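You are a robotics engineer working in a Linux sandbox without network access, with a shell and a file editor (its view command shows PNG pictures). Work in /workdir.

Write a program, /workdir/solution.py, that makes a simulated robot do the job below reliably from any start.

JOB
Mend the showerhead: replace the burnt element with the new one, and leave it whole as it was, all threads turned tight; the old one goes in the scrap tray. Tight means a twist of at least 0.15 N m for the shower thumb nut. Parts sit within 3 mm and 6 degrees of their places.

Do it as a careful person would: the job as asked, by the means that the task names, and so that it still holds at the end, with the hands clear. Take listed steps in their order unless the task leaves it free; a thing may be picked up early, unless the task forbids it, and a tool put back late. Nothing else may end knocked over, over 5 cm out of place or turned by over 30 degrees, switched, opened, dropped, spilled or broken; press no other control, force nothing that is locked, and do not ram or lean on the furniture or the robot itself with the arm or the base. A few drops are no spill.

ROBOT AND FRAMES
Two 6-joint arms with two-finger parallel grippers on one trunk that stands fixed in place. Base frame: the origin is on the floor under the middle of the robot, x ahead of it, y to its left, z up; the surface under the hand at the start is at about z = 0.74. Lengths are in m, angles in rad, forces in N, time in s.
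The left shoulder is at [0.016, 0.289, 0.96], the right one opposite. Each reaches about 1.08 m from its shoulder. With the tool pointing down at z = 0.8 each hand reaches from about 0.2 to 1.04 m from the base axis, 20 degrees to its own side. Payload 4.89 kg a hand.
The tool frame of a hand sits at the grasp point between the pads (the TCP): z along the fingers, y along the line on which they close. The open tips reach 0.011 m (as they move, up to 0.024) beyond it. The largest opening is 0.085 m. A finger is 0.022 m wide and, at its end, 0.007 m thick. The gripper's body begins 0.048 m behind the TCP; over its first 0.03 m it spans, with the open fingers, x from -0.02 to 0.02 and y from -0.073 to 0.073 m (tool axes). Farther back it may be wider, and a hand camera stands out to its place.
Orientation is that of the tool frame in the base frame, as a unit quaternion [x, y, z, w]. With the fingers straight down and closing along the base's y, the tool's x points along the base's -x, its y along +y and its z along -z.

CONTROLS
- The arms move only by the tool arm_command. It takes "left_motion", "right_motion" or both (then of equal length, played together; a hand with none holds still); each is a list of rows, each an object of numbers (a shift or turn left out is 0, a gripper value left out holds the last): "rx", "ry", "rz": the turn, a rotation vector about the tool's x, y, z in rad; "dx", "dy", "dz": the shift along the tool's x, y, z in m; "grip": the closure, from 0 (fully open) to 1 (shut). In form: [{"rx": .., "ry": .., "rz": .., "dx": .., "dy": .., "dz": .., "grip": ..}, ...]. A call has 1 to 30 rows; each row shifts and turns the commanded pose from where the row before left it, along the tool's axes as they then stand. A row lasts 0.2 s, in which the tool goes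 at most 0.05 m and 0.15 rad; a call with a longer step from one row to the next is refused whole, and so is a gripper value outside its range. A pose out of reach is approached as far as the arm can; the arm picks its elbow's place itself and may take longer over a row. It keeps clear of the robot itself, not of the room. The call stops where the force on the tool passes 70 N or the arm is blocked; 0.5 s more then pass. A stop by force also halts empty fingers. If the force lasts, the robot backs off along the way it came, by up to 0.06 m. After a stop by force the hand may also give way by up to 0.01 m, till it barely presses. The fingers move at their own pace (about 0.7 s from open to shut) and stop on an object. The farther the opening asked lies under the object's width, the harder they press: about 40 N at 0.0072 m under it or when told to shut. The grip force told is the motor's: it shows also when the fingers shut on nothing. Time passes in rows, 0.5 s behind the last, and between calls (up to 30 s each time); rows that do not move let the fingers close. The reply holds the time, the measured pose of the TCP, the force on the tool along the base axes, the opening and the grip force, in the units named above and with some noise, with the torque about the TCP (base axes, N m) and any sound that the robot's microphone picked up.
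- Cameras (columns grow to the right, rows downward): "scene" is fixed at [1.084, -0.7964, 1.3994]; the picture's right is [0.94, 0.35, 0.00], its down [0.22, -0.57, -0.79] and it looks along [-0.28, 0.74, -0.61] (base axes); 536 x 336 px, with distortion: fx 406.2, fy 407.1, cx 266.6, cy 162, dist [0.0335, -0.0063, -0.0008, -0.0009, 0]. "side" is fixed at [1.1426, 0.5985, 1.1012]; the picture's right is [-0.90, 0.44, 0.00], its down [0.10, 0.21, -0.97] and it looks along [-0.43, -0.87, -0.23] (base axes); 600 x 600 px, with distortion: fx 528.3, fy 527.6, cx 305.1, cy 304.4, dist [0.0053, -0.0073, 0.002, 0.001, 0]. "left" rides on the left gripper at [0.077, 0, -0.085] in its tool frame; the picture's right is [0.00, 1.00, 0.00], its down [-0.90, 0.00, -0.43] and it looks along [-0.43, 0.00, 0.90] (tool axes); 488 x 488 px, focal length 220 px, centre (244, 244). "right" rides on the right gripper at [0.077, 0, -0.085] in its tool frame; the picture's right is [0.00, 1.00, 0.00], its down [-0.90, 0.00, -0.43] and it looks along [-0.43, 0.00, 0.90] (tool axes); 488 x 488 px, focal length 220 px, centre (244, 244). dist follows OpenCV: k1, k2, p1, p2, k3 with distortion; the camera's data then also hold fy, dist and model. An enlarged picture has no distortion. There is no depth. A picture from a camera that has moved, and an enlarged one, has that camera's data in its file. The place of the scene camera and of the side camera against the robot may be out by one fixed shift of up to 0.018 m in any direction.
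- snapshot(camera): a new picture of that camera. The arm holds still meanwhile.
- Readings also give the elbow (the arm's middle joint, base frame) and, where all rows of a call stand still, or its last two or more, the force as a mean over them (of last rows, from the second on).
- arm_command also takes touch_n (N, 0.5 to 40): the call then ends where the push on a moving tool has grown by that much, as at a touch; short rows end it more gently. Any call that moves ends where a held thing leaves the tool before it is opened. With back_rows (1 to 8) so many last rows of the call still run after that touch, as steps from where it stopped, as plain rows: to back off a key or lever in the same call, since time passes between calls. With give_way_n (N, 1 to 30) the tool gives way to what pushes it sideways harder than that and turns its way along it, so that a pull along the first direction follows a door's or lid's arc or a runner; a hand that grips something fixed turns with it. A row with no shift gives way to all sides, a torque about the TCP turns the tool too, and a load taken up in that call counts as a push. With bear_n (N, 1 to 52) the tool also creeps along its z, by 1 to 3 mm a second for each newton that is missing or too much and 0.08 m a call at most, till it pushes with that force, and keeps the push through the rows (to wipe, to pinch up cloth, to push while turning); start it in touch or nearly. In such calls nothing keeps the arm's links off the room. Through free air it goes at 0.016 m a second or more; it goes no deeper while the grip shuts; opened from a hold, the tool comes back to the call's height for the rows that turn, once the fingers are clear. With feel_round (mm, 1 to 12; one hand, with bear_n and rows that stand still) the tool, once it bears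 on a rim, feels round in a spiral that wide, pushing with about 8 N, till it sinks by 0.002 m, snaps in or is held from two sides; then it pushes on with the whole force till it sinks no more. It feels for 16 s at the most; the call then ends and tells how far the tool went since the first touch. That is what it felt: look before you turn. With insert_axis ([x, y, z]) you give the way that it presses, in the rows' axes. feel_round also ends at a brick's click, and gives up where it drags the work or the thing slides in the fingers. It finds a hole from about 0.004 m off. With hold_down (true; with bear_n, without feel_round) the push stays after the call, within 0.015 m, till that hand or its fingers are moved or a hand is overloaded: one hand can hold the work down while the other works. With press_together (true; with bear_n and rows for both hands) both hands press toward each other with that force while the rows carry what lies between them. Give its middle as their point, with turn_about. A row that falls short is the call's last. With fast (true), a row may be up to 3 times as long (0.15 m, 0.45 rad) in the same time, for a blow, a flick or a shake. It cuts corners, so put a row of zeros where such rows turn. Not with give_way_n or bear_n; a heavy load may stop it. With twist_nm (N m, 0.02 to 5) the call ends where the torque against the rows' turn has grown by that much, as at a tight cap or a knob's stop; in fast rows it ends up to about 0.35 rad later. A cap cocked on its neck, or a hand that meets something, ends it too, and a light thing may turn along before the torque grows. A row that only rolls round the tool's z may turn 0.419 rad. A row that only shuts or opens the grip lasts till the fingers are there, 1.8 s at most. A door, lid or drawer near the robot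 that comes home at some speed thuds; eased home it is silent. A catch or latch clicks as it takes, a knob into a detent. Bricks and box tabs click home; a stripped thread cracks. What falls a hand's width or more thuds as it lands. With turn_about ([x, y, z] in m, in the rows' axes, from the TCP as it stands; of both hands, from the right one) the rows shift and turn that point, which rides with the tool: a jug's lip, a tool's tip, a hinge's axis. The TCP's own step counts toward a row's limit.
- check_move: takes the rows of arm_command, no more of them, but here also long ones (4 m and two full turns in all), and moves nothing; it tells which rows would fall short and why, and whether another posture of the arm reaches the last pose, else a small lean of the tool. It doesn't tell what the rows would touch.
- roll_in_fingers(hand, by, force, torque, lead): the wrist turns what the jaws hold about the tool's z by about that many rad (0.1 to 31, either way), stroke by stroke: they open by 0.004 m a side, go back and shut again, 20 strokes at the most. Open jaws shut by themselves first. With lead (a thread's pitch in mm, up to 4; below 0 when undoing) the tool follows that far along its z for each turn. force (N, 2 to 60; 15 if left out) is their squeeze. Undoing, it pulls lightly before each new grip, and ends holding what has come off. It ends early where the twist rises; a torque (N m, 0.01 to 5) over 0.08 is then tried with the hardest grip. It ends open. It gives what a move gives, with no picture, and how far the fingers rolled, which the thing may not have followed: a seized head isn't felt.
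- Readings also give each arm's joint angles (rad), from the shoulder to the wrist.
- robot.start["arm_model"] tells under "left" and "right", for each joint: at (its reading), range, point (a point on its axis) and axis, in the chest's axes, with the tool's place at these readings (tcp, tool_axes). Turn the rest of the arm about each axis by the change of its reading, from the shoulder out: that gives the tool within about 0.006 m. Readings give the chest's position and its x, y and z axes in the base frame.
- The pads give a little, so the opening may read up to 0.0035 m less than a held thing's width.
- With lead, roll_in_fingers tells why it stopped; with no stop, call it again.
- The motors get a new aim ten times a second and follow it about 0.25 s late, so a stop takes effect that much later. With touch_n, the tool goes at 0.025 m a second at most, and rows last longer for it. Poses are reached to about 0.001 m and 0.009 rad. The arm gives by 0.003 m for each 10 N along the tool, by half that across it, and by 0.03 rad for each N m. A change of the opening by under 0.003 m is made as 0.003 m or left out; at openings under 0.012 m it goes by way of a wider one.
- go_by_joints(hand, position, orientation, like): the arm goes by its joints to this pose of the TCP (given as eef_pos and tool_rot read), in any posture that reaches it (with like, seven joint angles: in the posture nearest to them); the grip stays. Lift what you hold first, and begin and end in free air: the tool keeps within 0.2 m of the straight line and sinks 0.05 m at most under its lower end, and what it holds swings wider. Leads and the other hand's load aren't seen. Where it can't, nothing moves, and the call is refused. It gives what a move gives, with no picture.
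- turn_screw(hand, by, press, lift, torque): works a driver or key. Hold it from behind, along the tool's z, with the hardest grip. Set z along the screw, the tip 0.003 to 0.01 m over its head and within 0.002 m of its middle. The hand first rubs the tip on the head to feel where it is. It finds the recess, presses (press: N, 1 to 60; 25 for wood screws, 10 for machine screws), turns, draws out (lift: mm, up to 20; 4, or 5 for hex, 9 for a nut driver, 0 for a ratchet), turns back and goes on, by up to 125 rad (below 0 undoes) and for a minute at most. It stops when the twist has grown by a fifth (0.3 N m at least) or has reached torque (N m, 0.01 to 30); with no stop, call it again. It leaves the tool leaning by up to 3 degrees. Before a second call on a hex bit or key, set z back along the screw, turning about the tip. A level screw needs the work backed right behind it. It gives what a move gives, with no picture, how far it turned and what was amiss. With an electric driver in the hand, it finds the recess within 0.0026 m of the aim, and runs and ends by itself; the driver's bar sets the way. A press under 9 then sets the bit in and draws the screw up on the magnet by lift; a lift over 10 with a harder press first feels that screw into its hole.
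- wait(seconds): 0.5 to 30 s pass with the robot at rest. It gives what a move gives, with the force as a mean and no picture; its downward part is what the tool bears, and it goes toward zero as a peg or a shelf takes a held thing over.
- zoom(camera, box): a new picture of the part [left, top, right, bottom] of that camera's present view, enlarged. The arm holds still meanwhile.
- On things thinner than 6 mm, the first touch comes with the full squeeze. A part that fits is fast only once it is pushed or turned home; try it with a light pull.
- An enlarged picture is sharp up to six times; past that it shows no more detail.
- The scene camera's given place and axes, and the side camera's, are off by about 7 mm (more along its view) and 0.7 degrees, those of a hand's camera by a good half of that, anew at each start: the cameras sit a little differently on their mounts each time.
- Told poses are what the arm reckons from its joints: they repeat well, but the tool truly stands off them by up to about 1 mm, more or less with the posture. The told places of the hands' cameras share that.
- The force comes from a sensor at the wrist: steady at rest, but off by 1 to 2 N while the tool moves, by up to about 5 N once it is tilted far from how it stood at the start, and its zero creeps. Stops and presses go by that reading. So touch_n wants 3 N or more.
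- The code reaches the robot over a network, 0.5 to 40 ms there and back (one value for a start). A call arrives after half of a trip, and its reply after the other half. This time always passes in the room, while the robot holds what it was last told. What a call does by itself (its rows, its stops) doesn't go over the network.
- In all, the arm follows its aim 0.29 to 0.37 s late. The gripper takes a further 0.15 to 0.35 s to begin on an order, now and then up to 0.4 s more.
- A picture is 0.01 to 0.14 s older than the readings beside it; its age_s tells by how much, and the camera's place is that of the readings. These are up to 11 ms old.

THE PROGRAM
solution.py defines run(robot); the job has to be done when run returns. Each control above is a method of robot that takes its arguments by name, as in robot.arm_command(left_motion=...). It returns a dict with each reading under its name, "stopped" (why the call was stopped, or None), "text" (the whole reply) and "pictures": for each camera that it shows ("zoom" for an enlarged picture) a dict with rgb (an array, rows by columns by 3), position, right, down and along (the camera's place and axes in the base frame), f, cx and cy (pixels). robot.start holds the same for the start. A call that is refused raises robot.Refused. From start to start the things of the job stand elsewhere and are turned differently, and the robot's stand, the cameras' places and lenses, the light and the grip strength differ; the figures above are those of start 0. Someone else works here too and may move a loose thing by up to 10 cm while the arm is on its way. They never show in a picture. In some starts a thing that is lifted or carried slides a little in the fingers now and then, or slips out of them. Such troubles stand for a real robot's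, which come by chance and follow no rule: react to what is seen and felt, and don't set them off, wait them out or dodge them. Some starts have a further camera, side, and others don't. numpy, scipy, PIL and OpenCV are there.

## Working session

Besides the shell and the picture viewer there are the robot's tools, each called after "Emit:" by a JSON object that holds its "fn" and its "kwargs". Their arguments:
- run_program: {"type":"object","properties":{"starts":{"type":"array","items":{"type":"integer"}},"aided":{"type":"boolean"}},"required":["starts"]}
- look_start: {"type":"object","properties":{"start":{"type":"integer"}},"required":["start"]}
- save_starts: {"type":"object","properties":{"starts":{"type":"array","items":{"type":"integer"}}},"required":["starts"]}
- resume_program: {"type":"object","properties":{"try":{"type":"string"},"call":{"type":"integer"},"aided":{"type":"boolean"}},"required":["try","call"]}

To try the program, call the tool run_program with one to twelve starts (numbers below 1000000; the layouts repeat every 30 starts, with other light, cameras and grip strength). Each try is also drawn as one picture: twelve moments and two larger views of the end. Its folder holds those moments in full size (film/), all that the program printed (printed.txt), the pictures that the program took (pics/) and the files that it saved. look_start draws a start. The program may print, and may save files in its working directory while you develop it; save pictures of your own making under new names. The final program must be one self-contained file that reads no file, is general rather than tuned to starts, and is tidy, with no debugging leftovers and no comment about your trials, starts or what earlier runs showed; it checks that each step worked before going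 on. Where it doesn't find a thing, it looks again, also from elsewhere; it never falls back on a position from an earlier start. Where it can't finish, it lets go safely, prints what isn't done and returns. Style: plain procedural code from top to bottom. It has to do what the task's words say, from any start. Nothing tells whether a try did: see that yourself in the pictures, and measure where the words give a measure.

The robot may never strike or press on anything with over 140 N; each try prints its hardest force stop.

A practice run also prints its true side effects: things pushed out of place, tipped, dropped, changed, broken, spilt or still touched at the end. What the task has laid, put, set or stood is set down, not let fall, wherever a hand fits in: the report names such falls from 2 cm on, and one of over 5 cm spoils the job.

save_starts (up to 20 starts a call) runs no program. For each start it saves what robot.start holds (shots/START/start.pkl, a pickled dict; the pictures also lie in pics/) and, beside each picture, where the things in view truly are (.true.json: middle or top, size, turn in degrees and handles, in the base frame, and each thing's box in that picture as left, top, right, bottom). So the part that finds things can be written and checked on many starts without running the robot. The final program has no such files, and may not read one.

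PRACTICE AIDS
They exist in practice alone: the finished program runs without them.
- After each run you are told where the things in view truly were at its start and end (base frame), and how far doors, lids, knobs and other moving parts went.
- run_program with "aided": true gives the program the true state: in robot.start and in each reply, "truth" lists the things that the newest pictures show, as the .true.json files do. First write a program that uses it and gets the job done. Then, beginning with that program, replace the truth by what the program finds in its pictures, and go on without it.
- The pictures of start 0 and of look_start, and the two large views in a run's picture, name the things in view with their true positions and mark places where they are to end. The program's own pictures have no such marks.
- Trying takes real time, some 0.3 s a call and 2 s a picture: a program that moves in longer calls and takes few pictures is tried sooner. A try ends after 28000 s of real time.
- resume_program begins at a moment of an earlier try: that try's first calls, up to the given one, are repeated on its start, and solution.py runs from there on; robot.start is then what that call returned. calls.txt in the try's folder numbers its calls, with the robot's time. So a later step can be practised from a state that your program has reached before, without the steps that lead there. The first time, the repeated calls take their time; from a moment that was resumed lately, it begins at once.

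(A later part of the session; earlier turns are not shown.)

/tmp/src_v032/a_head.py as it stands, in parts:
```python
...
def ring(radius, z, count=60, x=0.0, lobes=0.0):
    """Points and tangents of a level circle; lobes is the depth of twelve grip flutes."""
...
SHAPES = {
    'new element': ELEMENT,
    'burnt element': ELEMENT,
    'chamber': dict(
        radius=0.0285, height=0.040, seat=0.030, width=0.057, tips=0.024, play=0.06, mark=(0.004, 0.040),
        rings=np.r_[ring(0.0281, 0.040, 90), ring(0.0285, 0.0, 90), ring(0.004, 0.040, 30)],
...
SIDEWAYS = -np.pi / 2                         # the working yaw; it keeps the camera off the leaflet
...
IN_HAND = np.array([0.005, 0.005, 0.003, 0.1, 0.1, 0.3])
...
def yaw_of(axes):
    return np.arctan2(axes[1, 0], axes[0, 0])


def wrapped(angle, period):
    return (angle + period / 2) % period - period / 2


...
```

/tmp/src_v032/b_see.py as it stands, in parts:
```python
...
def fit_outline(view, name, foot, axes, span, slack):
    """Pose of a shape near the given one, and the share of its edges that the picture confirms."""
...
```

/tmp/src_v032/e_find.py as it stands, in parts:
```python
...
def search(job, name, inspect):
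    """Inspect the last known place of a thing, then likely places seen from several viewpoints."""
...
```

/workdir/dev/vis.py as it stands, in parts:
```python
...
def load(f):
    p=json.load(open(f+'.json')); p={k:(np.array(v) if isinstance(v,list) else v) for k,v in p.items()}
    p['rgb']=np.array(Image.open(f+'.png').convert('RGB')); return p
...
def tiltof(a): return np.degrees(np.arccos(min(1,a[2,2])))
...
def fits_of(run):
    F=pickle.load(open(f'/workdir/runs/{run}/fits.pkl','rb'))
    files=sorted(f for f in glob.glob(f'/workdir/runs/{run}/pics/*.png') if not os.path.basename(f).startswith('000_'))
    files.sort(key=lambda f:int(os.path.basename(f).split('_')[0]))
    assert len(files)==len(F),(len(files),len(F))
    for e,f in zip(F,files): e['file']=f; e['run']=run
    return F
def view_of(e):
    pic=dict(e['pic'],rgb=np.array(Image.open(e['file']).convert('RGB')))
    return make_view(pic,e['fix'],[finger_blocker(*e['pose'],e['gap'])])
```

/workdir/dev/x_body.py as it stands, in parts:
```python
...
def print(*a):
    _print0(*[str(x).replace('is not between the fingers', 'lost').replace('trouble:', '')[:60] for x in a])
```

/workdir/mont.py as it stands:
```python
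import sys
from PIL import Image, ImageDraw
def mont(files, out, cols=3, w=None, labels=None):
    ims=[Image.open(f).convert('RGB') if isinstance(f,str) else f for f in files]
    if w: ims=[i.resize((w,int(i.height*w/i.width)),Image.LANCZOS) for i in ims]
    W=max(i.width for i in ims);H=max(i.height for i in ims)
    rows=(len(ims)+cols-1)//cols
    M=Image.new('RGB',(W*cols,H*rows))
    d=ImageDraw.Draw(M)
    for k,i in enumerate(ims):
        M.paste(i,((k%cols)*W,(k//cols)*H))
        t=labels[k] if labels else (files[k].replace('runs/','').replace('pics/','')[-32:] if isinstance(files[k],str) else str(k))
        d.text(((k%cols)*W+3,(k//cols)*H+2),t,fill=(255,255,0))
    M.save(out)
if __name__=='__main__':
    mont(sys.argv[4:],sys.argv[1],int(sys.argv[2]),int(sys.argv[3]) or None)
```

View /workdir/m.png

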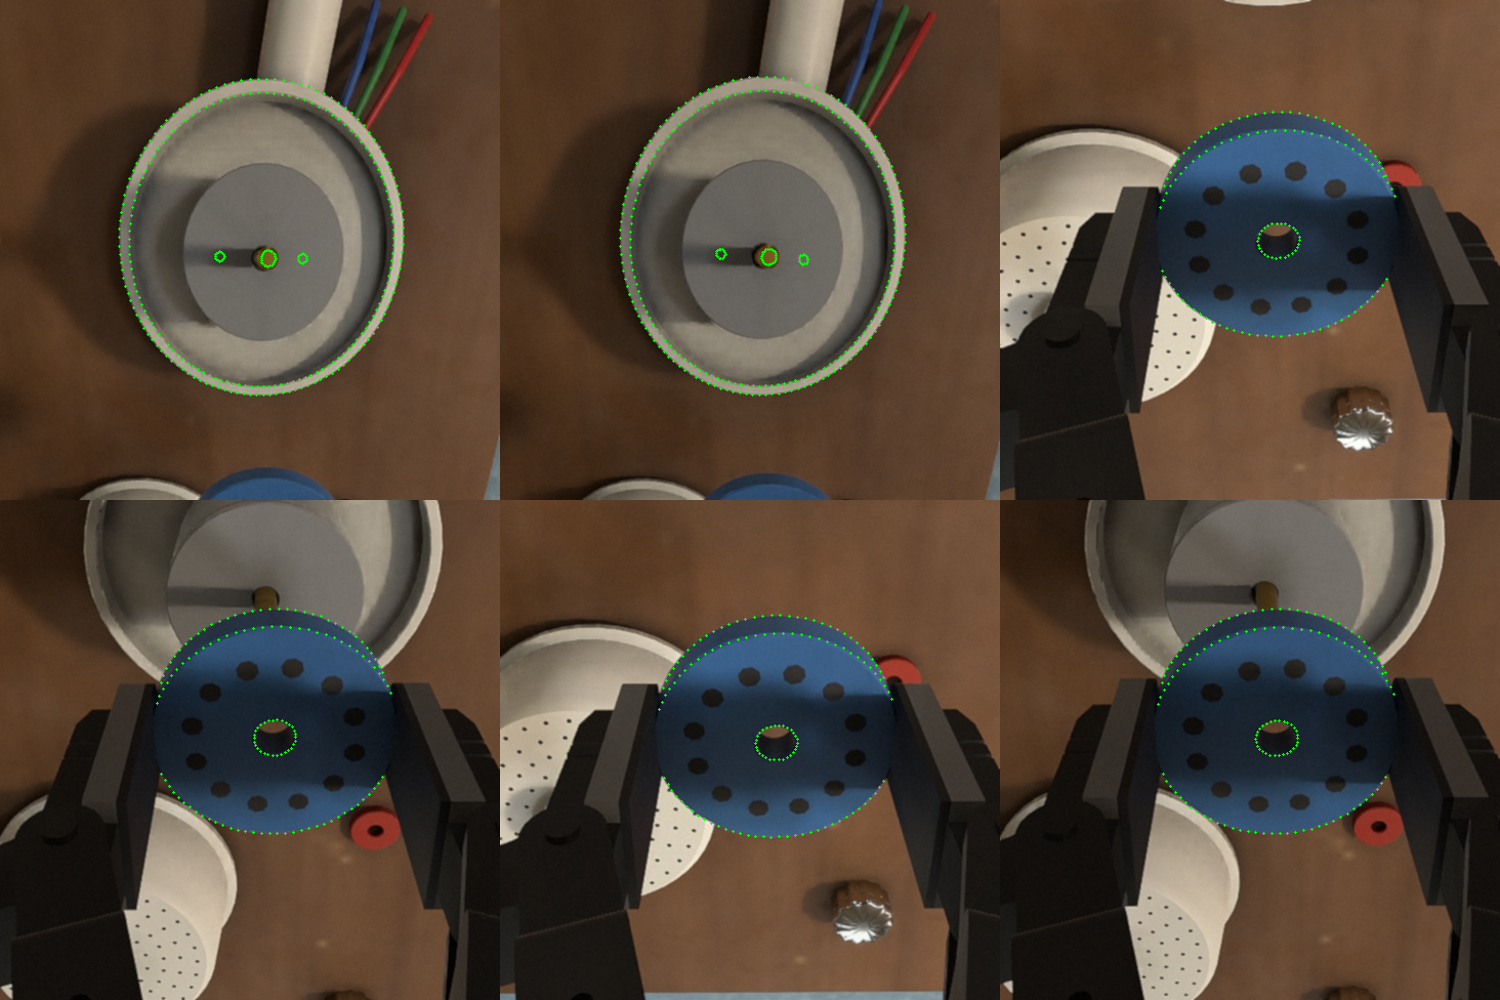

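```bash
cd /workdir && for s in 270 273 277 281; do echo == $s; sed -n "$(grep -n 'done: fit the chamber' runs/032_start$s/log.txt | cut -d: -f1),$(grep -n 'done: fit the spreader' runs/032_start$s/log.txt | cut -d: -f1)p" runs/032_start$s/log.txt | grep -B1 -A1 "touch_n" | tail -6 | cut -c1-175; done; python3 - <<'E'
import re,glob
# count nudges per part in logged runs
import collections
C=collections.defaultdict(list)
for r in sorted(glob.glob('/workdir/runs/032*')+glob.glob('/workdir/runs/029*')):
    L=open(r+'/log.txt').read().split('\n'); last=0
    for i,l in enumerate(L):
        m=re.search(r'## done: (.*)',l)
        if m:
            if m.group(1).startswith('fit'):
                S=L[last:i]; k=max(j for j,x in enumerate(S) if re.search(r' fit (body|rose) ',x) and any('touch_n' in y for y in S[j:]))
                C[m.group(1)].append(sum('touch_n' in x for x in S[k:]))
            last=i
for k,v in C.items(): print(k,v)
E
```

```text
== 270
 401.4 c284 arm 1 r [ 716.6 -159.8  770.4] [-90.1   0.1] F [0.3 0.1 0.4] Mz 0.0 gap 0.0465 f 27.9
--
 408.9 c292   fit spreader q 0.80 [ 869.  -132.9  878.4] moved [-0.2 -0.3 -0.3] yaw -2.3 tilt 1.0  t 0.4
 414.6 c293 arm 22 touch_n r [ 869.4 -132.5  840.2] [-90.1   0.1] F [0.7 0.2 0.2] Mz 0.01 gap 0.0465 f 27.3 stopped in row 22 (right hand): the force on the tool changed by as
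 415.9 c294 arm 2 touch_n r [ 869.4 -132.5  840.2] [-90.1   0.1] F [0.5 0.3 0.7] Mz 0.01 gap 0.0465 f 27.4 stopped in row 2 (right hand): the force on the tool changed by as m
 417.4 c295 arm 1 r [ 869.4 -132.5  840.2] [-90.1   0.1] F [ 0.5  0.2 -0.1] Mz 0.01 gap 0.0651 f 0.1
== 273
 414.6 c286 arm 1 r [744.3 -38.7 770.3] [-90.   -0.2] F [ 0.4 -0.5  1.6] Mz 0.02 gap 0.0476 f 40.4
--
 422.7 c294   fit spreader q 0.82 [ 866.3 -197.5  878.2] moved [-0.  -0.1 -0.1] yaw -0.6 tilt 0.9  t 0.5
 428.5 c295 arm 22 touch_n r [ 866.4 -197.4  840.5] [-90.   -0.2] F [0.  0.4 1.6] Mz 0.01 gap 0.0476 f 40.6 stopped in row 22 (right hand): the force on the tool changed by as
 429.7 c296 arm 2 touch_n r [ 866.3 -197.4  840.5] [-90.   -0.2] F [-0.2  0.2  2. ] Mz 0.01 gap 0.0476 f 40.8 stopped in row 2 (right hand): the force on the tool changed by a
 431.0 c297 arm 1 r [ 866.3 -197.4  840.5] [-90.   -0.2] F [0.  0.4 1.1] Mz 0.01 gap 0.0657 f 0.1
== 277
 429.2 c289 arm 1 r [ 905.6 -313.   770.9] [-89.8  -0.2] F [ 0.6 -0.1  0.2] Mz 0.03 gap 0.0456 f 42.4
--
 436.6 c297   fit spreader q 0.77 [ 815.1 -178.7  880.3] moved [-0.1 -0.1 -0.1] yaw 1.1 tilt 1.3  t 0.4
 442.3 c298 arm 23 touch_n r [ 814.9 -178.4  840.7] [-89.9  -0.2] F [ 0.7 -0.3  0.4] Mz 0.02 gap 0.0452 f 41.8 stopped in row 23 (right hand): the force on the tool changed by
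 443.5 c299 arm 2 touch_n r [ 815.  -178.4  840.7] [-89.9  -0.1] F [ 0.9 -0.2  0.8] Mz 0.01 gap 0.0452 f 42.2 stopped in row 2 (right hand): the force on the tool changed by a
 444.8 c300 arm 1 r [ 815.  -178.4  840.7] [-89.9  -0.1] F [ 0.7 -0.2  0.1] Mz 0.01 gap 0.0653 f 0.1
== 281
 411.1 c286 arm 1 r [ 700.4 -243.7  770. ] [-89.8  -0.2] F [0.  0.3 0.1] Mz 0.01 gap 0.0476 f 32.8
--
 418.5 c294   fit spreader q 0.83 [ 836.  -149.9  879.2] moved [ 0.1 -0.   0.1] yaw -0.4 tilt 1.1  t 0.5
 424.4 c295 arm 23 touch_n r [ 836.4 -150.   840.2] [-89.8  -0.2] F [0.2 0.1 1.1] Mz 0.02 gap 0.0476 f 32.1 stopped in row 23 (right hand): the force on the tool changed by as
 425.5 c296 arm 2 touch_n r [ 836.3 -150.   840.2] [-89.8  -0.3] F [0.3 0.3 0.3] Mz 0.02 gap 0.0476 f 32.5 stopped in row 2 (right hand): the force on the tool changed by as m
 427.1 c297 arm 1 r [ 836.3 -150.   840.2] [-89.8  -0.3] F [0.1 0.2 0.2] Mz 0.01 gap 0.0656 f 0.1
fit the new element [3, 3, 3, 3, 3, 3, 3, 3, 3, 3, 3, 3, 3, 3, 3, 3, 3, 3, 3, 3, 3, 3, 3, 3]
fit the chamber [3, 3, 3, 3, 3, 3, 3, 3, 3, 3, 3, 3, 3, 3, 3, 3, 3, 3, 3, 3, 3, 3, 3, 3]
fit the spreader [2, 2, 1, 2, 2, 2, 2, 2, 2, 2, 2, 10, 2, 2, 1, 2, 10, 10, 2, 2, 2, 2, 2, 2]
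fit the rose [3, 3, 2, 2, 3, 3, 3, 3, 3, 3, 3, 3, 3, 3, 2, 3, 3, 3, 3, 3, 2, 3, 3, 3]
fit the washer [3, 3, 2, 2, 2, 2, 2, 2, 2, 2, 2, 2, 2, 2, 2, 2, 3, 2, 2, 2, 2, 2, 2, 2]
fit the nut [2, 2, 2, 2, 2, 2, 2, 2, 2, 2, 2, 2, 2, 2, 2, 2, 2, 2, 2, 2, 2, 2, 2, 2]
```

```bash
cd /workdir && python3 - <<'E'
import re,glob
for r in sorted(glob.glob('/workdir/runs/032*')+glob.glob('/workdir/runs/029*')+glob.glob('/workdir/runs/030*')):
    L=open(r+'/log.txt').read().split('\n')
    try: i=[k for k,l in enumerate(L) if 'done: fit the chamber' in l][0]; j=[k for k,l in enumerate(L) if 'done: fit the spreader' in l][0]
    except IndexError: continue
    S=L[i:j]; k=max(q for q,x in enumerate(S) if re.search(r' fit (body|rose) ',x) and any('touch_n' in y for y in S[q:]))
    if sum('touch_n' in x for x in S[k:])>3:
        print('==',r[-12:]); print('\n'.join(x[:150] for x in S[k:]))
E
```

```text
== 029_start201
 413.9 c294   fit body q 0.74 [ 839.7 -207.6  747.8] moved [-0.  -0.1 -0. ] yaw -67.5 tilt 0.0  t 0.4
 415.9 c295 arm 2 r [ 838.9 -207.5  902.8] [-90.   -0.1] F [-0.2  0.5 -0.3] Mz -0.02 gap 0.0465 f 26.9
 417.5 c296 go_ 0 r [ 839.6 -206.6  903.1] [-90.    0.1] F [ 0.1 -0.4 -0.2] Mz -0.02 gap 0.0465 f 26.5
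 417.5 c297   fit spreader q 0.82 [ 839.6 -206.9  880.4] moved [-0.1  0.3  0.4] yaw 0.5 tilt 0.8 err [-0.4 -0.9  0.4] yaw 59 tilt 0 t 0.6
 421.7 c298 arm 23 touch_n r [ 839.6 -206.5  866.8] [-90.    0.1] F [ 0.7 -0.5  1. ] Mz 0.0 gap 0.0465 f 26.6 stopped in row 15 (right hand): the forc
 422.8 c299 arm 11 touch_n r [ 839.5 -206.5  866.8] [-90.    0.1] F [0.1 0.  1.2] Mz 0.0 gap 0.0465 f 26.5 stopped in row 3 (right hand): the force on
 423.8 c300 arm 2 r [ 840.8 -207.4  873. ] [-90.    0.1] F [-1.3 -0.1 -0.1] Mz -0.01 gap 0.0465 f 26.2
 425.2 c301 arm 13 touch_n r [ 840.7 -207.1  866.6] [-90.    0.1] F [-0.1  0.2  0.9] Mz -0.01 gap 0.0465 f 26.9 stopped in row 4 (right hand): the for
 426.3 c302 arm 11 touch_n r [ 840.7 -207.1  866.6] [-90.    0.1] F [-0.3  0.1  1.2] Mz -0.01 gap 0.0465 f 26.2 stopped in row 3 (right hand): the for
 427.3 c303 arm 2 r [ 838.2 -207.1  872.8] [-90.   0.] F [ 1.4  0.  -0.1] Mz -0.01 gap 0.0465 f 26.5
 428.7 c304 arm 13 touch_n r [ 838.5 -207.3  867. ] [-90.   0.] F [ 1.3 -0.6  0.3] Mz -0.01 gap 0.0465 f 26.8 stopped in row 4 (right hand): the force
 429.8 c305 arm 11 touch_n r [ 838.5 -207.4  867. ] [-90.   0.] F [ 1.1  0.2 -0.4] Mz -0.01 gap 0.0465 f 27.0 stopped in row 3 (right hand): the force
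 430.8 c306 arm 2 r [ 840.5 -206.6  872.6] [-90.   -0.2] F [-2.4 -2.9  1.1] Mz -0.03 gap 0.0465 f 26.8
 432.2 c307 arm 13 touch_n r [ 840.3 -206.3  867. ] [-90.   -0.1] F [-0.3 -0.6  2. ] Mz -0.01 gap 0.0465 f 26.7 stopped in row 4 (right hand): the for
 433.3 c308 arm 11 touch_n r [ 840.2 -206.3  867. ] [-90.   -0.1] F [-0.1  0.2  1.4] Mz -0.01 gap 0.0465 f 26.4 stopped in row 3 (right hand): the for
 434.3 c309 arm 2 r [ 839.  -207.9  873.2] [-90.   0.] F [0.4 0.5 0. ] Mz -0.03 gap 0.0465 f 27.0
 437.6 c310 arm 13 touch_n r [ 839.  -207.8  840.9] [-90.   -0.1] F [ 0.3 -0.2  1.5] Mz 0.02 gap 0.0465 f 26.8 stopped in row 13 (right hand): the for
 438.8 c311 arm 2 touch_n r [ 839.  -207.8  840.9] [-90.   -0.1] F [0.3 0.1 1.4] Mz 0.01 gap 0.0465 f 26.5 stopped in row 2 (right hand): the force on
 440.0 c312 arm 1 r [ 839.  -207.8  840.9] [-90.   -0.1] F [-0.1  0.2  0.7] Mz 0.01 gap 0.0657 f 0.2
 441.0 c313 arm 2 r [ 838.8 -208.   902.8] [-90.   -0.1] F [-0.6  0.2 -0.4] Mz -0.01 gap 0.0657 f 0.0
 441.9 c314 go_ 0 r [ 839.7 -207.2  902.9] [-90.   -0.1] F [ 0.  -0.1  0.5] Mz -0.01 gap 0.0657 f 0.0
 441.9 c315   fit body q 0.76 [ 839.8 -206.9  747.8] moved [0.  0.6 0. ] yaw -86.1 tilt 0.0  t 0.3
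 441.9 c316   fit spreader q 0.94 [ 839.1 -207.6  817.8] moved [-0.7 -0.7  0. ] yaw -0.0 tilt 0.0 err [ 0.1 -0.6 -0.2] yaw 59 tilt 0 t 0.1
== 030_start210
 658.6 c454   fit body q 0.73 [ 869.5 -132.4  747.5] moved [-0.2 -0.1  0. ] yaw -4.0 tilt 0.0  t 0.2
 660.5 c455 arm 2 r [ 869.2 -131.7  901.7] [-89.8  -0.1] F [-0.2 -0.4  0.3] Mz 0.0 gap 0.0444 f 21.7
 661.3 c456 go_ 0 r [ 869.3 -130.6  902.4] [-89.8  -0.1] F [-0.1 -0.7 -0.1] Mz 0.0 gap 0.0444 f 21.0
 661.3 c457   fit spreader q 0.79 [ 869.6 -131.8  879.2] moved [ 0.  -0.1 -0.2] yaw 1.4 tilt 0.7 err [ 0.6 -0.8 -0.8] yaw 68 tilt 0 t 0.6
 665.3 c458 arm 22 touch_n r [ 869.4 -131.1  866.3] [-89.8  -0.1] F [-0.3 -0.3  1.3] Mz 0.01 gap 0.0444 f 22.1 stopped in row 14 (right hand): the for
 666.4 c459 arm 10 touch_n r [ 869.3 -131.1  866.3] [-89.8  -0.1] F [-0.8 -0.3  1.5] Mz 0.0 gap 0.0444 f 21.7 stopped in row 3 (right hand): the force
 667.5 c460 arm 2 r [ 870.5 -131.6  871.7] [-89.8  -0.1] F [-1.  -0.8 -0.6] Mz 0.0 gap 0.0444 f 21.6
 668.7 c461 arm 12 touch_n r [ 870.5 -131.7  866.3] [-89.8  -0.1] F [-0.6 -0.5  1. ] Mz 0.0 gap 0.0444 f 21.6 stopped in row 4 (right hand): the force
 669.8 c462 arm 10 touch_n r [ 870.5 -131.6  866.3] [-89.8  -0.1] F [-0.7 -0.9  0.6] Mz 0.0 gap 0.0444 f 21.4 stopped in row 3 (right hand): the force
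 670.8 c463 arm 2 r [ 867.9 -131.3  872.6] [-89.8  -0.1] F [ 1.1 -1.1 -0.5] Mz -0.01 gap 0.0444 f 21.5
 672.2 c464 arm 12 touch_n r [ 868.3 -131.8  866.3] [-89.8  -0.1] F [ 0.4 -1.   1.3] Mz -0.01 gap 0.0444 f 21.7 stopped in row 5 (right hand): the for
 673.3 c465 arm 10 touch_n r [ 868.3 -131.8  866.3] [-89.8  -0.1] F [ 0.2 -0.6  1.1] Mz 0.0 gap 0.0444 f 21.7 stopped in row 3 (right hand): the force
 674.3 c466 arm 2 r [ 869.6 -131.   872.2] [-89.8  -0.2] F [-1.  -2.5 -0.3] Mz 0.0 gap 0.0444 f 21.9
 675.8 c467 arm 12 touch_n r [ 869.4 -131.1  866.4] [-89.8  -0.1] F [-0.3 -1.1  0.5] Mz 0.01 gap 0.0444 f 22.2 stopped in row 5 (right hand): the forc
 676.8 c468 arm 10 touch_n r [ 869.5 -131.1  866.4] [-89.8  -0.1] F [-1.1 -1.3  0.4] Mz 0.0 gap 0.0444 f 21.7 stopped in row 2 (right hand): the force
 677.8 c469 arm 2 r [ 869.3 -132.4  872.5] [-89.8  -0.1] F [ 0.2  0.4 -0.4] Mz -0.01 gap 0.0444 f 21.9
 679.1 c470 arm 12 touch_n r [ 868.6 -132.3  866.3] [-89.8  -0.1] F [0.1 0.  1.1] Mz 0.0 gap 0.0444 f 21.7 stopped in row 4 (right hand): the force on
 680.2 c471 arm 10 touch_n r [ 868.7 -132.2  866.1] [-89.8  -0.1] F [ 0.2 -0.1 -0.7] Mz 0.0 gap 0.0444 f 21.8 stopped in row 3 (right hand): the force
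 681.2 c472 arm 2 r [ 868.8 -130.5  872.3] [-89.8  -0.2] F [ 1.2 -2.3  0.2] Mz -0.01 gap 0.0444 f 21.8
 682.7 c473 arm 12 touch_n r [ 868.9 -130.7  866.6] [-89.8  -0.1] F [ 0.9 -0.9  1.1] Mz 0.0 gap 0.0444 f 22.1 stopped in row 5 (right hand): the force
 683.8 c474 arm 10 touch_n r [ 868.9 -130.7  866.6] [-89.8  -0.1] F [ 0.6 -0.8  0.8] Mz 0.01 gap 0.0444 f 21.3 stopped in row 3 (right hand): the forc
 684.8 c475 arm 2 r [ 869.8 -132.   872.4] [-89.8  -0.1] F [-0.1 -0.2 -0.3] Mz 0.0 gap 0.0444 f 22.1
 688.0 c476 arm 12 touch_n r [ 869.5 -132.   840.7] [-89.8  -0.1] F [-0.1  0.1  0.3] Mz 0.01 gap 0.0444 f 21.5 stopped in row 12 (right hand): the for
 689.1 c477 arm 2 touch_n r [ 869.5 -132.   840.7] [-89.8  -0.1] F [-0.2  0.   0.5] Mz 0.01 gap 0.0444 f 20.8 stopped in row 2 (right hand): the force
 690.3 c478 arm 1 r [ 869.5 -132.   840.7] [-89.8  -0.1] F [ 0.1 -0.2  0.2] Mz 0.01 gap 0.0655 f 0.0
 691.3 c479 arm 2 r [ 869.7 -131.9  901.7] [-89.8  -0.1] F [-0.4  0.2 -0.2] Mz -0.01 gap 0.0655 f 0.0
 692.1 c480 go_ 0 r [ 869.8 -131.8  901.8] [-89.8  -0.1] F [-0.3 -0.1 -0.3] Mz -0.02 gap 0.0655 f 0.1
 692.1 c481   fit body q 0.73 [ 869.5 -131.1  747.5] moved [0.  1.2 0. ] yaw 13.9 tilt 0.0  t 0.4
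 692.1 c482   fit spreader q 0.93 [ 869.9 -132.2  817.5] moved [ 0.4 -1.1 -0. ] yaw -0.7 tilt 0.0 err [-0.1  0.8 -0.5] yaw 68 tilt 0 t 0.1
== 030_start216
 447.2 c325   fit body q 0.79 [ 867.5 -119.1  747.8] moved [ 0.4  0.5 -0. ] yaw -7.5 tilt 0.0  t 0.4
 449.3 c326 arm 2 r [ 866.6 -118.8  903. ] [-89.8   0.2] F [ 0.   0.4 -0.5] Mz -0.02 gap 0.044 f 38.3
 450.1 c327 go_ 0 r [ 866.6 -118.4  902.7] [-89.8   0.2] F [-0.2  0.1 -0.4] Mz -0.02 gap 0.044 f 37.8
 450.1 c328   fit spreader q 0.85 [ 866.7 -119.4  884.1] moved [-0.3 -0.2 -0.3] yaw -0.2 tilt 1.4 err [-0.3 -2.4 -0.9] yaw 113 tilt 0 t 0.6
 454.6 c329 arm 24 touch_n r [ 866.8 -118.7  861.4] [-89.8   0.2] F [-0.5  0.4  1. ] Mz -0.02 gap 0.044 f 38.0 stopped in row 17 (right hand): the for
 455.7 c330 arm 10 touch_n r [ 866.7 -118.7  861.4] [-89.8   0.2] F [-0.7  0.5  1.2] Mz -0.01 gap 0.044 f 38.4 stopped in row 3 (right hand): the forc
 456.7 c331 arm 2 r [ 868.2 -118.4  867.3] [-89.8   0.2] F [-1.7 -0.7 -0.2] Mz -0.03 gap 0.044 f 37.9
 458.1 c332 arm 12 touch_n r [ 867.8 -118.8  861.1] [-89.8   0.2] F [-1.   0.2  0.5] Mz -0.02 gap 0.044 f 37.9 stopped in row 4 (right hand): the forc
 459.1 c333 arm 10 touch_n r [ 867.9 -118.7  861.1] [-89.8   0.2] F [-1.1 -0.1 -0.1] Mz -0.02 gap 0.044 f 38.5 stopped in row 3 (right hand): the forc
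 460.1 c334 arm 2 r [ 866.  -118.6  867.5] [-89.8   0.2] F [ 1.6 -0.8  0.2] Mz -0.01 gap 0.044 f 37.6
 461.6 c335 arm 12 touch_n r [ 866.2 -118.9  861.3] [-89.8   0.2] F [ 0.7 -0.3  0.9] Mz 0.0 gap 0.044 f 38.1 stopped in row 5 (right hand): the force 
 462.6 c336 arm 10 touch_n r [ 866.2 -118.9  861.3] [-89.8   0.2] F [0.3 0.1 0.8] Mz 0.0 gap 0.044 f 38.2 stopped in row 3 (right hand): the force on 
 463.7 c337 arm 2 r [ 867.4 -117.9  867. ] [-89.8   0.2] F [-0.6 -1.5 -0.8] Mz -0.02 gap 0.044 f 37.6
 465.1 c338 arm 12 touch_n r [ 867.3 -118.1  861.5] [-89.8   0.2] F [-0.9 -1.4  0.7] Mz -0.01 gap 0.044 f 38.3 stopped in row 4 (right hand): the forc
 466.1 c339 arm 10 touch_n r [ 867.5 -118.3  861.4] [-89.8   0.2] F [-0.9 -1.1  0.3] Mz -0.01 gap 0.044 f 38.1 stopped in row 3 (right hand): the forc
 467.1 c340 arm 2 r [ 866.4 -119.2  867.1] [-89.8   0.2] F [ 0.3  0.6 -0.8] Mz -0.04 gap 0.044 f 37.8
 470.1 c341 arm 12 touch_n r [ 866.7 -119.8  840.6] [-89.8   0.2] F [-0.3  0.6  0.4] Mz -0.01 gap 0.044 f 37.6 stopped in row 12 (right hand): the for
 471.2 c342 arm 3 touch_n r [ 866.6 -119.8  840.6] [-89.8   0.2] F [-0.5  0.6  0.7] Mz 0.0 gap 0.044 f 38.5 stopped in row 3 (right hand): the force o
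 472.6 c343 arm 1 r [ 866.6 -119.8  840.6] [-89.8   0.2] F [-0.4  0.5  0.3] Mz -0.02 gap 0.0652 f 0.1
 473.6 c344 arm 2 r [ 866.4 -119.5  902.6] [-89.8   0.2] F [-0.3  0.6 -0.8] Mz -0.03 gap 0.0652 f 0.1
 474.5 c345 go_ 0 r [ 867.2 -118.8  902.8] [-89.8   0.2] F [-0.4  0.5 -0.5] Mz -0.03 gap 0.0652 f 0.0
 474.5 c346   fit body q 0.77 [ 867.5 -118.8  747.8] moved [-0.   0.3  0. ] yaw 24.5 tilt 0.0  t 0.4
 474.5 c347   fit spreader q 0.93 [ 866.9 -119.5  817.8] moved [-0.6 -0.7  0. ] yaw -0.0 tilt 0.0 err [-0.1 -0.5 -0.2] yaw 113 tilt 0 t 0.1
== 030_start231
 409.7 c295   fit body q 0.72 [ 839.9 -207.6  747.2] moved [ 0.2  0.2 -0. ] yaw 14.6 tilt 0.0  t 0.2
 411.6 c296 arm 2 r [ 839.2 -207.5  902.1] [-90.1  -0. ] F [1.  0.7 0.2] Mz 0.0 gap 0.0443 f 29.7
 412.4 c297 go_ 0 r [ 839.2 -207.1  902.3] [-90.1   0. ] F [0.5 0.2 0.7] Mz 0.0 gap 0.0443 f 29.2
 412.4 c298   fit spreader q 0.86 [ 839.4 -207.6  878. ] moved [-0.3 -0.3 -0.3] yaw 0.0 tilt 1.4 err [ 0.4 -1.6 -2. ] yaw 67 tilt 0 t 0.7
 416.6 c299 arm 22 touch_n r [ 839.5 -207.2  866.2] [-90.1  -0. ] F [0.8 0.5 0.9] Mz -0.01 gap 0.0443 f 29.1 stopped in row 15 (right hand): the force
 417.7 c300 arm 10 touch_n r [ 839.4 -207.1  866.2] [-90.1  -0. ] F [0.5 0.7 1.4] Mz 0.0 gap 0.0443 f 29.7 stopped in row 3 (right hand): the force on
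 418.7 c301 arm 2 r [ 840.6 -207.4  872.2] [-90.1  -0. ] F [-0.7 -0.7  1.8] Mz -0.01 gap 0.0443 f 29.3
 420.2 c302 arm 12 touch_n r [ 840.5 -207.1  866.6] [-90.1  -0. ] F [0.3 0.5 1.9] Mz 0.02 gap 0.0443 f 29.4 stopped in row 5 (right hand): the force o
 421.2 c303 arm 10 touch_n r [ 840.4 -207.1  866.6] [-90.1  -0. ] F [0.8 0.4 1.5] Mz 0.02 gap 0.0443 f 29.3 stopped in row 3 (right hand): the force o
 422.2 c304 arm 2 r [ 838.3 -207.4  872.2] [-90.1   0. ] F [2.2 0.4 0.3] Mz -0.01 gap 0.0443 f 30.2
 423.6 c305 arm 12 touch_n r [ 838.6 -207.6  866.5] [-90.1   0. ] F [1.1 0.4 1.9] Mz 0.02 gap 0.0443 f 29.4 stopped in row 4 (right hand): the force o
 424.6 c306 arm 10 touch_n r [ 838.6 -207.6  866.5] [-90.1   0. ] F [1.2 0.8 2.2] Mz 0.01 gap 0.0443 f 29.8 stopped in row 3 (right hand): the force o
 425.6 c307 arm 2 r [ 839.9 -207.3  872.8] [-90.1  -0.1] F [-0.5 -2.1  0.3] Mz -0.01 gap 0.0443 f 29.6
 426.9 c308 arm 12 touch_n r [ 840.  -206.8  866.5] [-90.1  -0. ] F [-0.1  0.   1.7] Mz 0.02 gap 0.0443 f 29.5 stopped in row 4 (right hand): the forc
 427.9 c309 arm 10 touch_n r [ 840.1 -206.8  866.5] [-90.1  -0. ] F [0.  0.1 1.8] Mz 0.02 gap 0.0443 f 29.5 stopped in row 2 (right hand): the force o
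 428.9 c310 arm 2 r [ 838.7 -208.3  872.3] [-90.1   0. ] F [0.8 0.7 0.8] Mz 0.0 gap 0.0443 f 29.3
 432.3 c311 arm 12 touch_n r [ 839.1 -208.2  840.4] [-90.1   0. ] F [0.9 0.6 0.6] Mz -0.01 gap 0.0443 f 30.0 stopped in row 12 (right hand): the force
 433.4 c312 arm 1 touch_n r [ 839.1 -208.2  840.4] [-90.1   0. ] F [0.9 0.7 0.7] Mz 0.0 gap 0.0443 f 29.4 stopped in row 1 (right hand): the force on 
 434.6 c313 arm 1 r [ 839.1 -208.2  840.4] [-90.1   0. ] F [1.  0.6 0.5] Mz 0.01 gap 0.0655 f 0.0
 435.6 c314 arm 2 r [ 838.7 -208.4  901.2] [-90.1   0. ] F [ 0.3  0.8 -0.5] Mz 0.0 gap 0.0655 f 0.2
 436.4 c315 go_ 0 r [ 840.1 -207.9  901.7] [-90.1  -0. ] F [ 0.4  0.7 -0.1] Mz 0.0 gap 0.0655 f 0.1
 436.4 c316   fit body q 0.76 [ 840.1 -207.2  747.2] moved [ 0.2  0.5 -0. ] yaw -26.6 tilt 0.0  t 0.3
 436.4 c317   fit spreader q 0.91 [ 839.2 -207.8  817.2] moved [-0.9 -0.7  0. ] yaw 0.4 tilt 0.0 err [ 0.2 -0.8 -0.8] yaw 67 tilt 0 t 0.1
== 032_start274
 410.2 c289   fit body q 0.74 [ 752.9 -148.2  747.5] moved [-0.1  0.5 -0. ] yaw -38.0 tilt 0.0  t 0.2
 412.0 c290 arm 2 r [ 752.5 -147.1  902.7] [-89.9   0.1] F [-0.5  0.   0.4] Mz 0.01 gap 0.0475 f 41.8
 412.9 c291 go_ 0 r [ 753.1 -147.5  903. ] [-90.    0.1] F [-0.3  0.   0.4] Mz -0.01 gap 0.0475 f 41.8
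 412.9 c292   fit spreader q 0.80 [ 753.1 -148.4  879.4] moved [ 0.1 -0.   0.2] yaw 0.2 tilt 0.9  t 0.5
 416.7 c293 arm 22 touch_n r [ 752.9 -147.5  866.4] [-89.9   0.1] F [-0.6  0.   1.4] Mz 0.0 gap 0.0475 f 41.3 stopped in row 14 (right hand): the forc
 417.8 c294 arm 10 touch_n r [ 753.  -147.4  866.4] [-89.9   0.1] F [-0.5  0.3  2. ] Mz 0.01 gap 0.0475 f 41.7 stopped in row 3 (right hand): the forc
 418.8 c295 arm 2 r [ 754.3 -147.6  872.8] [-89.9   0.1] F [-1.3 -0.8  0.8] Mz 0.03 gap 0.0475 f 41.6
 420.3 c296 arm 12 touch_n r [ 754.2 -147.9  866.6] [-89.9   0.1] F [-0.8 -1.   1.3] Mz 0.03 gap 0.0475 f 41.8 stopped in row 5 (right hand): the forc
 421.4 c297 arm 10 touch_n r [ 754.1 -147.9  866.5] [-89.9   0.1] F [-0.3  0.   1.7] Mz 0.03 gap 0.0475 f 42.0 stopped in row 3 (right hand): the forc
 422.4 c298 arm 2 r [ 752.1 -147.8  872.9] [-90.    0.1] F [ 2.2 -1.1  0.7] Mz 0.01 gap 0.0475 f 41.4
 423.8 c299 arm 12 touch_n r [ 752.4 -147.3  866.5] [-89.9   0.1] F [ 0.4 -0.3  1.8] Mz 0.0 gap 0.0475 f 41.2 stopped in row 4 (right hand): the force
 424.9 c300 arm 10 touch_n r [ 752.4 -147.4  866.5] [-89.9   0.1] F [0.8 0.  2.1] Mz 0.0 gap 0.0475 f 41.6 stopped in row 3 (right hand): the force on
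 425.9 c301 arm 2 r [ 753.4 -146.2  872. ] [-89.9   0.1] F [-0.8 -1.7  1.2] Mz 0.01 gap 0.0475 f 41.5
 427.4 c302 arm 12 touch_n r [ 753.7 -146.3  866.7] [-89.9   0.1] F [-1.2 -1.6  1. ] Mz 0.01 gap 0.0475 f 41.8 stopped in row 5 (right hand): the forc
 428.5 c303 arm 10 touch_n r [ 753.4 -146.7  866.4] [-89.9   0.1] F [-0.7 -0.4  1.8] Mz 0.02 gap 0.0475 f 41.6 stopped in row 3 (right hand): the forc
 429.5 c304 arm 2 r [ 752.1 -147.7  872.7] [-89.9   0.1] F [-0.2  0.1  0.4] Mz 0.0 gap 0.0475 f 41.9
 432.8 c305 arm 12 touch_n r [ 752.5 -148.4  840.5] [-89.9   0.1] F [0.  0.  1.3] Mz 0.03 gap 0.0475 f 41.4 stopped in row 12 (right hand): the force 
 434.0 c306 arm 2 touch_n r [ 752.5 -148.4  840.5] [-89.9   0.1] F [-0.2 -0.1  1.3] Mz 0.02 gap 0.0475 f 41.9 stopped in row 2 (right hand): the force
 435.4 c307 arm 1 r [ 752.5 -148.3  840.5] [-89.9   0.1] F [0. 0. 1.] Mz 0.02 gap 0.0653 f 0.0
 436.4 c308 arm 2 r [ 752.2 -148.2  903. ] [-90.    0.1] F [0.3 0.2 0.3] Mz 0.0 gap 0.0653 f 0.0
 437.3 c309 go_ 0 r [ 752.3 -148.1  902.9] [-90.    0.1] F [0.3 0.1 0.5] Mz 0.0 gap 0.0653 f 0.0
 437.3 c310   fit body q 0.80 [ 752.9 -147.6  747.5] moved [-0.   0.6  0. ] yaw -28.4 tilt 0.0  t 0.3
 437.3 c311   fit spreader q 0.93 [ 752.3 -148.3  817.5] moved [-0.6 -0.7  0. ] yaw 0.0 tilt 0.0  t 0.1
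== 032_start275
 453.4 c308   fit body q 0.71 [ 785.4 -259.8  748.5] moved [ 0.1  0.3 -0. ] yaw 4.9 tilt 0.0  t 0.3
 455.3 c309 arm 2 r [ 785.1 -258.6  903.4] [-90.    0.1] F [ 0.3 -0.5  0.2] Mz -0.01 gap 0.0456 f 44.6
 456.2 c310 go_ 0 r [ 785.  -259.1  903.3] [-90.    0.1] F [ 0.2 -0.7  0.4] Mz 0.0 gap 0.0456 f 45.0
 456.2 c311   fit spreader q 0.87 [ 785.1 -259.9  880.1] moved [0.1 0.1 0.1] yaw 43.9 tilt 1.1  t 0.5
 460.1 c312 arm 22 touch_n r [ 785.3 -258.8  866.9] [-90.    0.1] F [-0.3 -0.4  2.4] Mz 0.01 gap 0.0456 f 44.3 stopped in row 15 (right hand): the for
 461.2 c313 arm 10 touch_n r [ 785.3 -258.8  866.9] [-90.    0.1] F [-0.6 -0.4  2.5] Mz 0.01 gap 0.0456 f 44.9 stopped in row 3 (right hand): the forc
 462.3 c314 arm 2 r [ 786.4 -259.3  873.1] [-90.    0.1] F [-1.4 -0.8 -0.3] Mz 0.0 gap 0.0456 f 44.0
 463.7 c315 arm 12 touch_n r [ 786.7 -259.4  867. ] [-90.    0.1] F [-0.2 -0.1  1.1] Mz 0.01 gap 0.0456 f 43.9 stopped in row 4 (right hand): the forc
 464.8 c316 arm 10 touch_n r [ 786.6 -259.4  867. ] [-90.    0.1] F [0.2 0.4 1. ] Mz 0.02 gap 0.0456 f 44.5 stopped in row 3 (right hand): the force o
 465.9 c317 arm 2 r [ 784.5 -259.2  872.9] [-90.   -0.1] F [ 1.6 -2.3  2.1] Mz -0.01 gap 0.0456 f 44.3
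 467.4 c318 arm 12 touch_n r [ 784.7 -259.2  867.2] [-90.    0.1] F [ 0.5 -0.3  2.1] Mz 0.0 gap 0.0456 f 44.2 stopped in row 5 (right hand): the force
 468.5 c319 arm 10 touch_n r [ 784.8 -259.1  867.2] [-90.    0.1] F [ 0.4 -0.4  1.7] Mz 0.0 gap 0.0453 f 44.1 stopped in row 3 (right hand): the force
 469.6 c320 arm 2 r [ 785.9 -257.6  873. ] [-90.   0.] F [ 0.  -1.8  0. ] Mz -0.02 gap 0.0453 f 45.1
 471.0 c321 arm 12 touch_n r [ 785.8 -258.5  866.8] [-90.    0.1] F [-0.2 -1.   1.4] Mz 0.01 gap 0.0453 f 44.5 stopped in row 4 (right hand): the forc
 472.0 c322 arm 10 touch_n r [ 785.8 -258.5  866.8] [-90.    0.1] F [-0.4 -1.6  1.6] Mz 0.0 gap 0.0453 f 44.5 stopped in row 3 (right hand): the force
 473.1 c323 arm 2 r [ 785.  -259.8  872.8] [-90.    0.1] F [ 0.3 -0.1  0.6] Mz -0.01 gap 0.0453 f 44.3
 476.4 c324 arm 12 touch_n r [ 784.8 -260.   841. ] [-90.    0.1] F [-0.4  0.1  2.1] Mz 0.01 gap 0.0453 f 43.9 stopped in row 12 (right hand): the for
 477.6 c325 arm 2 touch_n r [ 784.8 -260.   841. ] [-90.    0.1] F [-0.3  0.4  2.4] Mz 0.02 gap 0.0453 f 44.5 stopped in row 2 (right hand): the force
 479.1 c326 arm 1 r [ 784.8 -259.9  841. ] [-90.    0.1] F [-0.6  0.2  1.1] Mz 0.01 gap 0.0651 f 0.2
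 480.2 c327 arm 2 r [ 784.7 -260.   903.4] [-90.    0.1] F [-0.1 -0.1  0.3] Mz -0.02 gap 0.0651 f 0.1
 481.1 c328 go_ 0 r [ 784.8 -260.   903.5] [-90.    0.1] F [ 0.3 -0.1  0.4] Mz -0.02 gap 0.0651 f 0.0
 481.1 c329   fit body q 0.80 [ 785.5 -259.7  748.5] moved [0.2 0.1 0. ] yaw -24.9 tilt 0.0  t 0.3
 481.1 c330   fit spreader q 0.94 [ 784.8 -260.3  818.5] moved [-0.7 -0.6  0. ] yaw 0.0 tilt 0.0  t 0.1
```

```bash
cd /workdir && export PYTHONPATH=$PYTHONPATH:/workdir:/workdir/dev && cat > dev/t_bias.py <<'E'
from vis import *
import collections
N={'new element':'new element','chamber':'heating chamber','spreader':'water spreader','rose':'spray rose','nut':'shower thumb nut'}
def rows(tags):
  for tag in tags:
    for run in [r.split('/')[-1] for r in sorted(glob.glob('/workdir/runs/%s*'%tag))]:
        F=fits_of(run); rod=None
        for e in F:
            for f in e['fits']:
                b=e['truth'].get('showerhead body')
                if f['name']=='body' and f['result'][2]>.5 and b and abs(f['slack'][2]-1e-5)<1e-9:
                    yaw=np.radians(b['yaw']); rod=f['result'][0]
                t=e['truth'].get(N.get(f['name']))
                if t and abs(f['slack'][0]-.005)<1e-9 and f['result'][2]>.4 and t['tilt']<3:
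                    yield run,e,f,np.r_[t['centre'][:2],t['foot_top_z'][0]]
if __name__=='__main__':
    R=collections.defaultdict(lambda:collections.defaultdict(list))
    for run,e,f,t in rows(sys.argv[1:]):
        tcp,tool=e['pose']
        if abs(wrapped(yaw_of(-tool)-SIDEWAYS,2*np.pi))<.5: R[f['name']][run].append((f['result'][0]-t)*1e3)
    runs=sorted(R['spreader'])
    for n in R:
        A=np.array([np.mean(v,0) for v in R[n].values()]); print(n,len(A),'mean',A.mean(0).round(2),'sd',A.std(0).round(2))
    for n in R:
        A=np.array([np.mean(R[n][r],0)-np.mean(R['rose'][r],0) for r in runs if R[n].get(r) and R['rose'].get(r)]); print(n,'- rose',A.mean(0).round(2),'sd',A.std(0).round(2))
E
python3 dev/t_bias.py 029 030; python3 - <<'E'
import pickle
F=pickle.load(open('/workdir/runs/029_start201/fits.pkl','rb')); print(F[60]['truth'])
E
```

```text
new element 23 mean [ 0.09 -0.22  0.31] sd [0.37 0.54 0.6 ]
chamber 23 mean [-0.13 -0.37  0.19] sd [0.32 0.52 0.52]
spreader 23 mean [ 0.1  -0.71 -0.51] sd [0.35 0.62 0.86]
rose 23 mean [-0.06 -0.08 -0.31] sd [0.34 0.43 0.49]
nut 23 mean [ 0.22  0.1  -0.27] sd [0.39 0.61 0.69]
new element - rose [ 0.15 -0.14  0.62] sd [0.47 0.32 0.35]
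chamber - rose [-0.07 -0.29  0.5 ] sd [0.37 0.31 0.31]
spreader - rose [ 0.16 -0.64 -0.2 ] sd [0.42 0.48 0.7 ]
rose - rose [0. 0. 0.] sd [0. 0. 0.]
nut - rose [0.28 0.18 0.04] sd [0.4  0.56 0.54]
{'showerhead body': {'name': 'showerhead body', 'centre': [0.86, -0.175, 0.802], 'size': [0.19, 0.116, 0.109], 'yaw': 57.0, 'tilt': 0, 'foot_top_z': [0.748, 0.856]}, 'new element': {'name': 'new element', 'centre': [0.84, -0.206, 0.794], 'size': [0.044, 0.023, 0.033], 'yaw': -121.0, 'tilt': 0, 'foot_top_z': [0.778, 0.811]}, 'heating chamber': {'name': 'heating chamber', 'centre': [0.839, -0.207, 0.798], 'size': [0.057, 0.057, 0.04], 'yaw': 57.0, 'tilt': 0, 'foot_top_z': [0.778, 0.818]}, 'water spreader': {'name': 'water spreader', 'centre': [0.839, -0.207, 0.822], 'size': [0.048, 0.048, 0.008], 'yaw': 59.0, 'tilt': 0, 'foot_top_z': [0.818, 0.826]}, 'spray rose': {'name': 'spray rose', 'centre': [0.746, -0.044, 0.78], 'size': [0.116, 0.116, 0.064], 'yaw': 58.0, 'tilt': 0, 'foot_top_z': [0.748, 0.812]}, 'red sealing washer': {'name': 'red sealing washer', 'centre': [0.892, -0.435, 0.75], 'size': [0.023, 0.023, 0.005], 'yaw': 60.0, 'tilt': 0, 'foot_top_z': [0.748, 0.753]}, 'shower thumb nut': {'name': 'shower thumb nut', 'centre': [0.842, -0.502, 0.756], 'size': [0.03, 0.03, 0.016], 'yaw': -74.0, 'tilt': 0, 'foot_top_z': [0.748, 0.764]}, 'burnt element': {'name': 'burnt element', 'centre': [0.7, -0.145, 0.764], 'size': [0.044, 0.023, 0.033], 'yaw': 68.0, 'tilt': 0, 'foot_top_z': [0.748, 0.781]}, 'shower scrap': {'name': 'shower scrap', 'top': [0.739, 0.115, 0.752], 'size': [0.104, 0.084], 'yaw': 90.0}, 'showerhead leaflet': {'name': 'showerhead leaflet', 'centre': [0.548, -0.175, 0.873], 'size': [0.42, 0.193, 0.265], 'yaw': 90.0, 'tilt': 0, 'foot_top_z': [0.74, 1.005]}, 'repair board':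 {'name': 'repair board', 'centre': [0.825, -0.174, 0.744], 'size': [0.756, 0.316, 0.008], 'yaw': 90.0, 'tilt': 0, 'foot_top_z': [0.74, 0.748]}}
```

```bash
cd /workdir && export PYTHONPATH=$PYTHONPATH:/workdir:/workdir/dev && cat > dev/t_bias2.py <<'E'
from t_bias import *
import vis
ref=collections.defaultdict(list); C=[]
for run,e,f,t in rows(['029','030']):
    if abs(wrapped(yaw_of(-e['pose'][1])-SIDEWAYS,2*np.pi))>.5: continue
    if f['name'] in('rose','chamber','new element'): ref[run].append((f['result'][0]-t)*1e3)
    if f['name']=='spreader': C.append((run,e,f,t))
C=[c for c in C if ref[c[0]]]; seen={}
for c in C: seen[c[0]]=c
C=list(seen.values()); V=[view_of(c[1]) for c in C]
print(len(C),'ref',np.mean([np.mean(ref[c[0]],0) for c in C],0))
def test(tag,r,h,hole,slack=IN_HAND,rb=None):
    SHAPES['spreader'].update(rings=np.r_[ring(r,h,90),ring(rb or r,0.0,90),ring(hole,h,30)],solid=[(r,0.0,h)])
    E=[]
    for (run,e,f,t),v in zip(C,V):
        p,a,q=fit_outline(v,'spreader',*f['guess'],f['span'],slack); E.append(np.r_[(p-t)*1e3-np.mean(ref[run],0),tiltof(a),q])
    E=np.array(E); print(tag,r,h,hole,'mean',E.mean(0).round(2),'sd',E.std(0).round(2),'min y %.2f'%E[:,1].min(),flush=True)
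for a in eval(sys.argv[1]): test('',*a)
E
(python3 dev/t_bias2.py "[(.024,.008,.0041),(.0242,.008,.0041),(.0238,.008,.0041),(.024,.0083,.0041)]" > /tmp/b1.txt &  python3 dev/t_bias2.py "[(.024,.0077,.0041),(.024,.008,.0040),(.024,.008,.0042),(.024,.008,.0041,np.array([.005,.005,.0005,.1,.1,.3]))]" > /tmp/b2.txt; wait); cat /tmp/b1.txt /tmp/b2.txt
```

```text
23 ref [-0.0363 -0.2177  0.0485]
 0.024 0.008 0.0041 mean [ 0.13 -0.53 -0.6   1.19  0.85] sd [0.42 0.5  0.8  0.24 0.03] min y -1.44
 0.0242 0.008 0.0041 mean [ 0.14 -1.05 -1.3   1.14  0.84] sd [0.41 0.54 0.85 0.28 0.02] min y -1.98
 0.0238 0.008 0.0041 mean [ 0.12 -0.01  0.1   1.24  0.84] sd [0.42 0.43 0.68 0.19 0.03] min y -1.08
 0.024 0.0083 0.0041 mean [ 0.12 -0.63 -0.94  1.2   0.83] sd [0.42 0.46 0.69 0.17 0.03] min y -1.58
23 ref [-0.0363 -0.2177  0.0485]
 0.024 0.0077 0.0041 mean [ 0.12 -0.34 -0.13  1.13  0.85] sd [0.42 0.45 0.73 0.43 0.03] min y -1.12
 0.024 0.008 0.004 mean [ 0.15 -0.62 -0.75  1.2   0.85] sd [0.42 0.5  0.77 0.22 0.02] min y -1.58
 0.024 0.008 0.0042 mean [ 0.1  -0.42 -0.44  1.15  0.84] sd [0.42 0.5  0.77 0.3  0.03] min y -1.42
 0.024 0.008 0.0041 mean [ 0.13 -0.5  -0.57  1.13  0.84] sd [0.41 0.42 0.66 0.28 0.03] min y -1.26
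```

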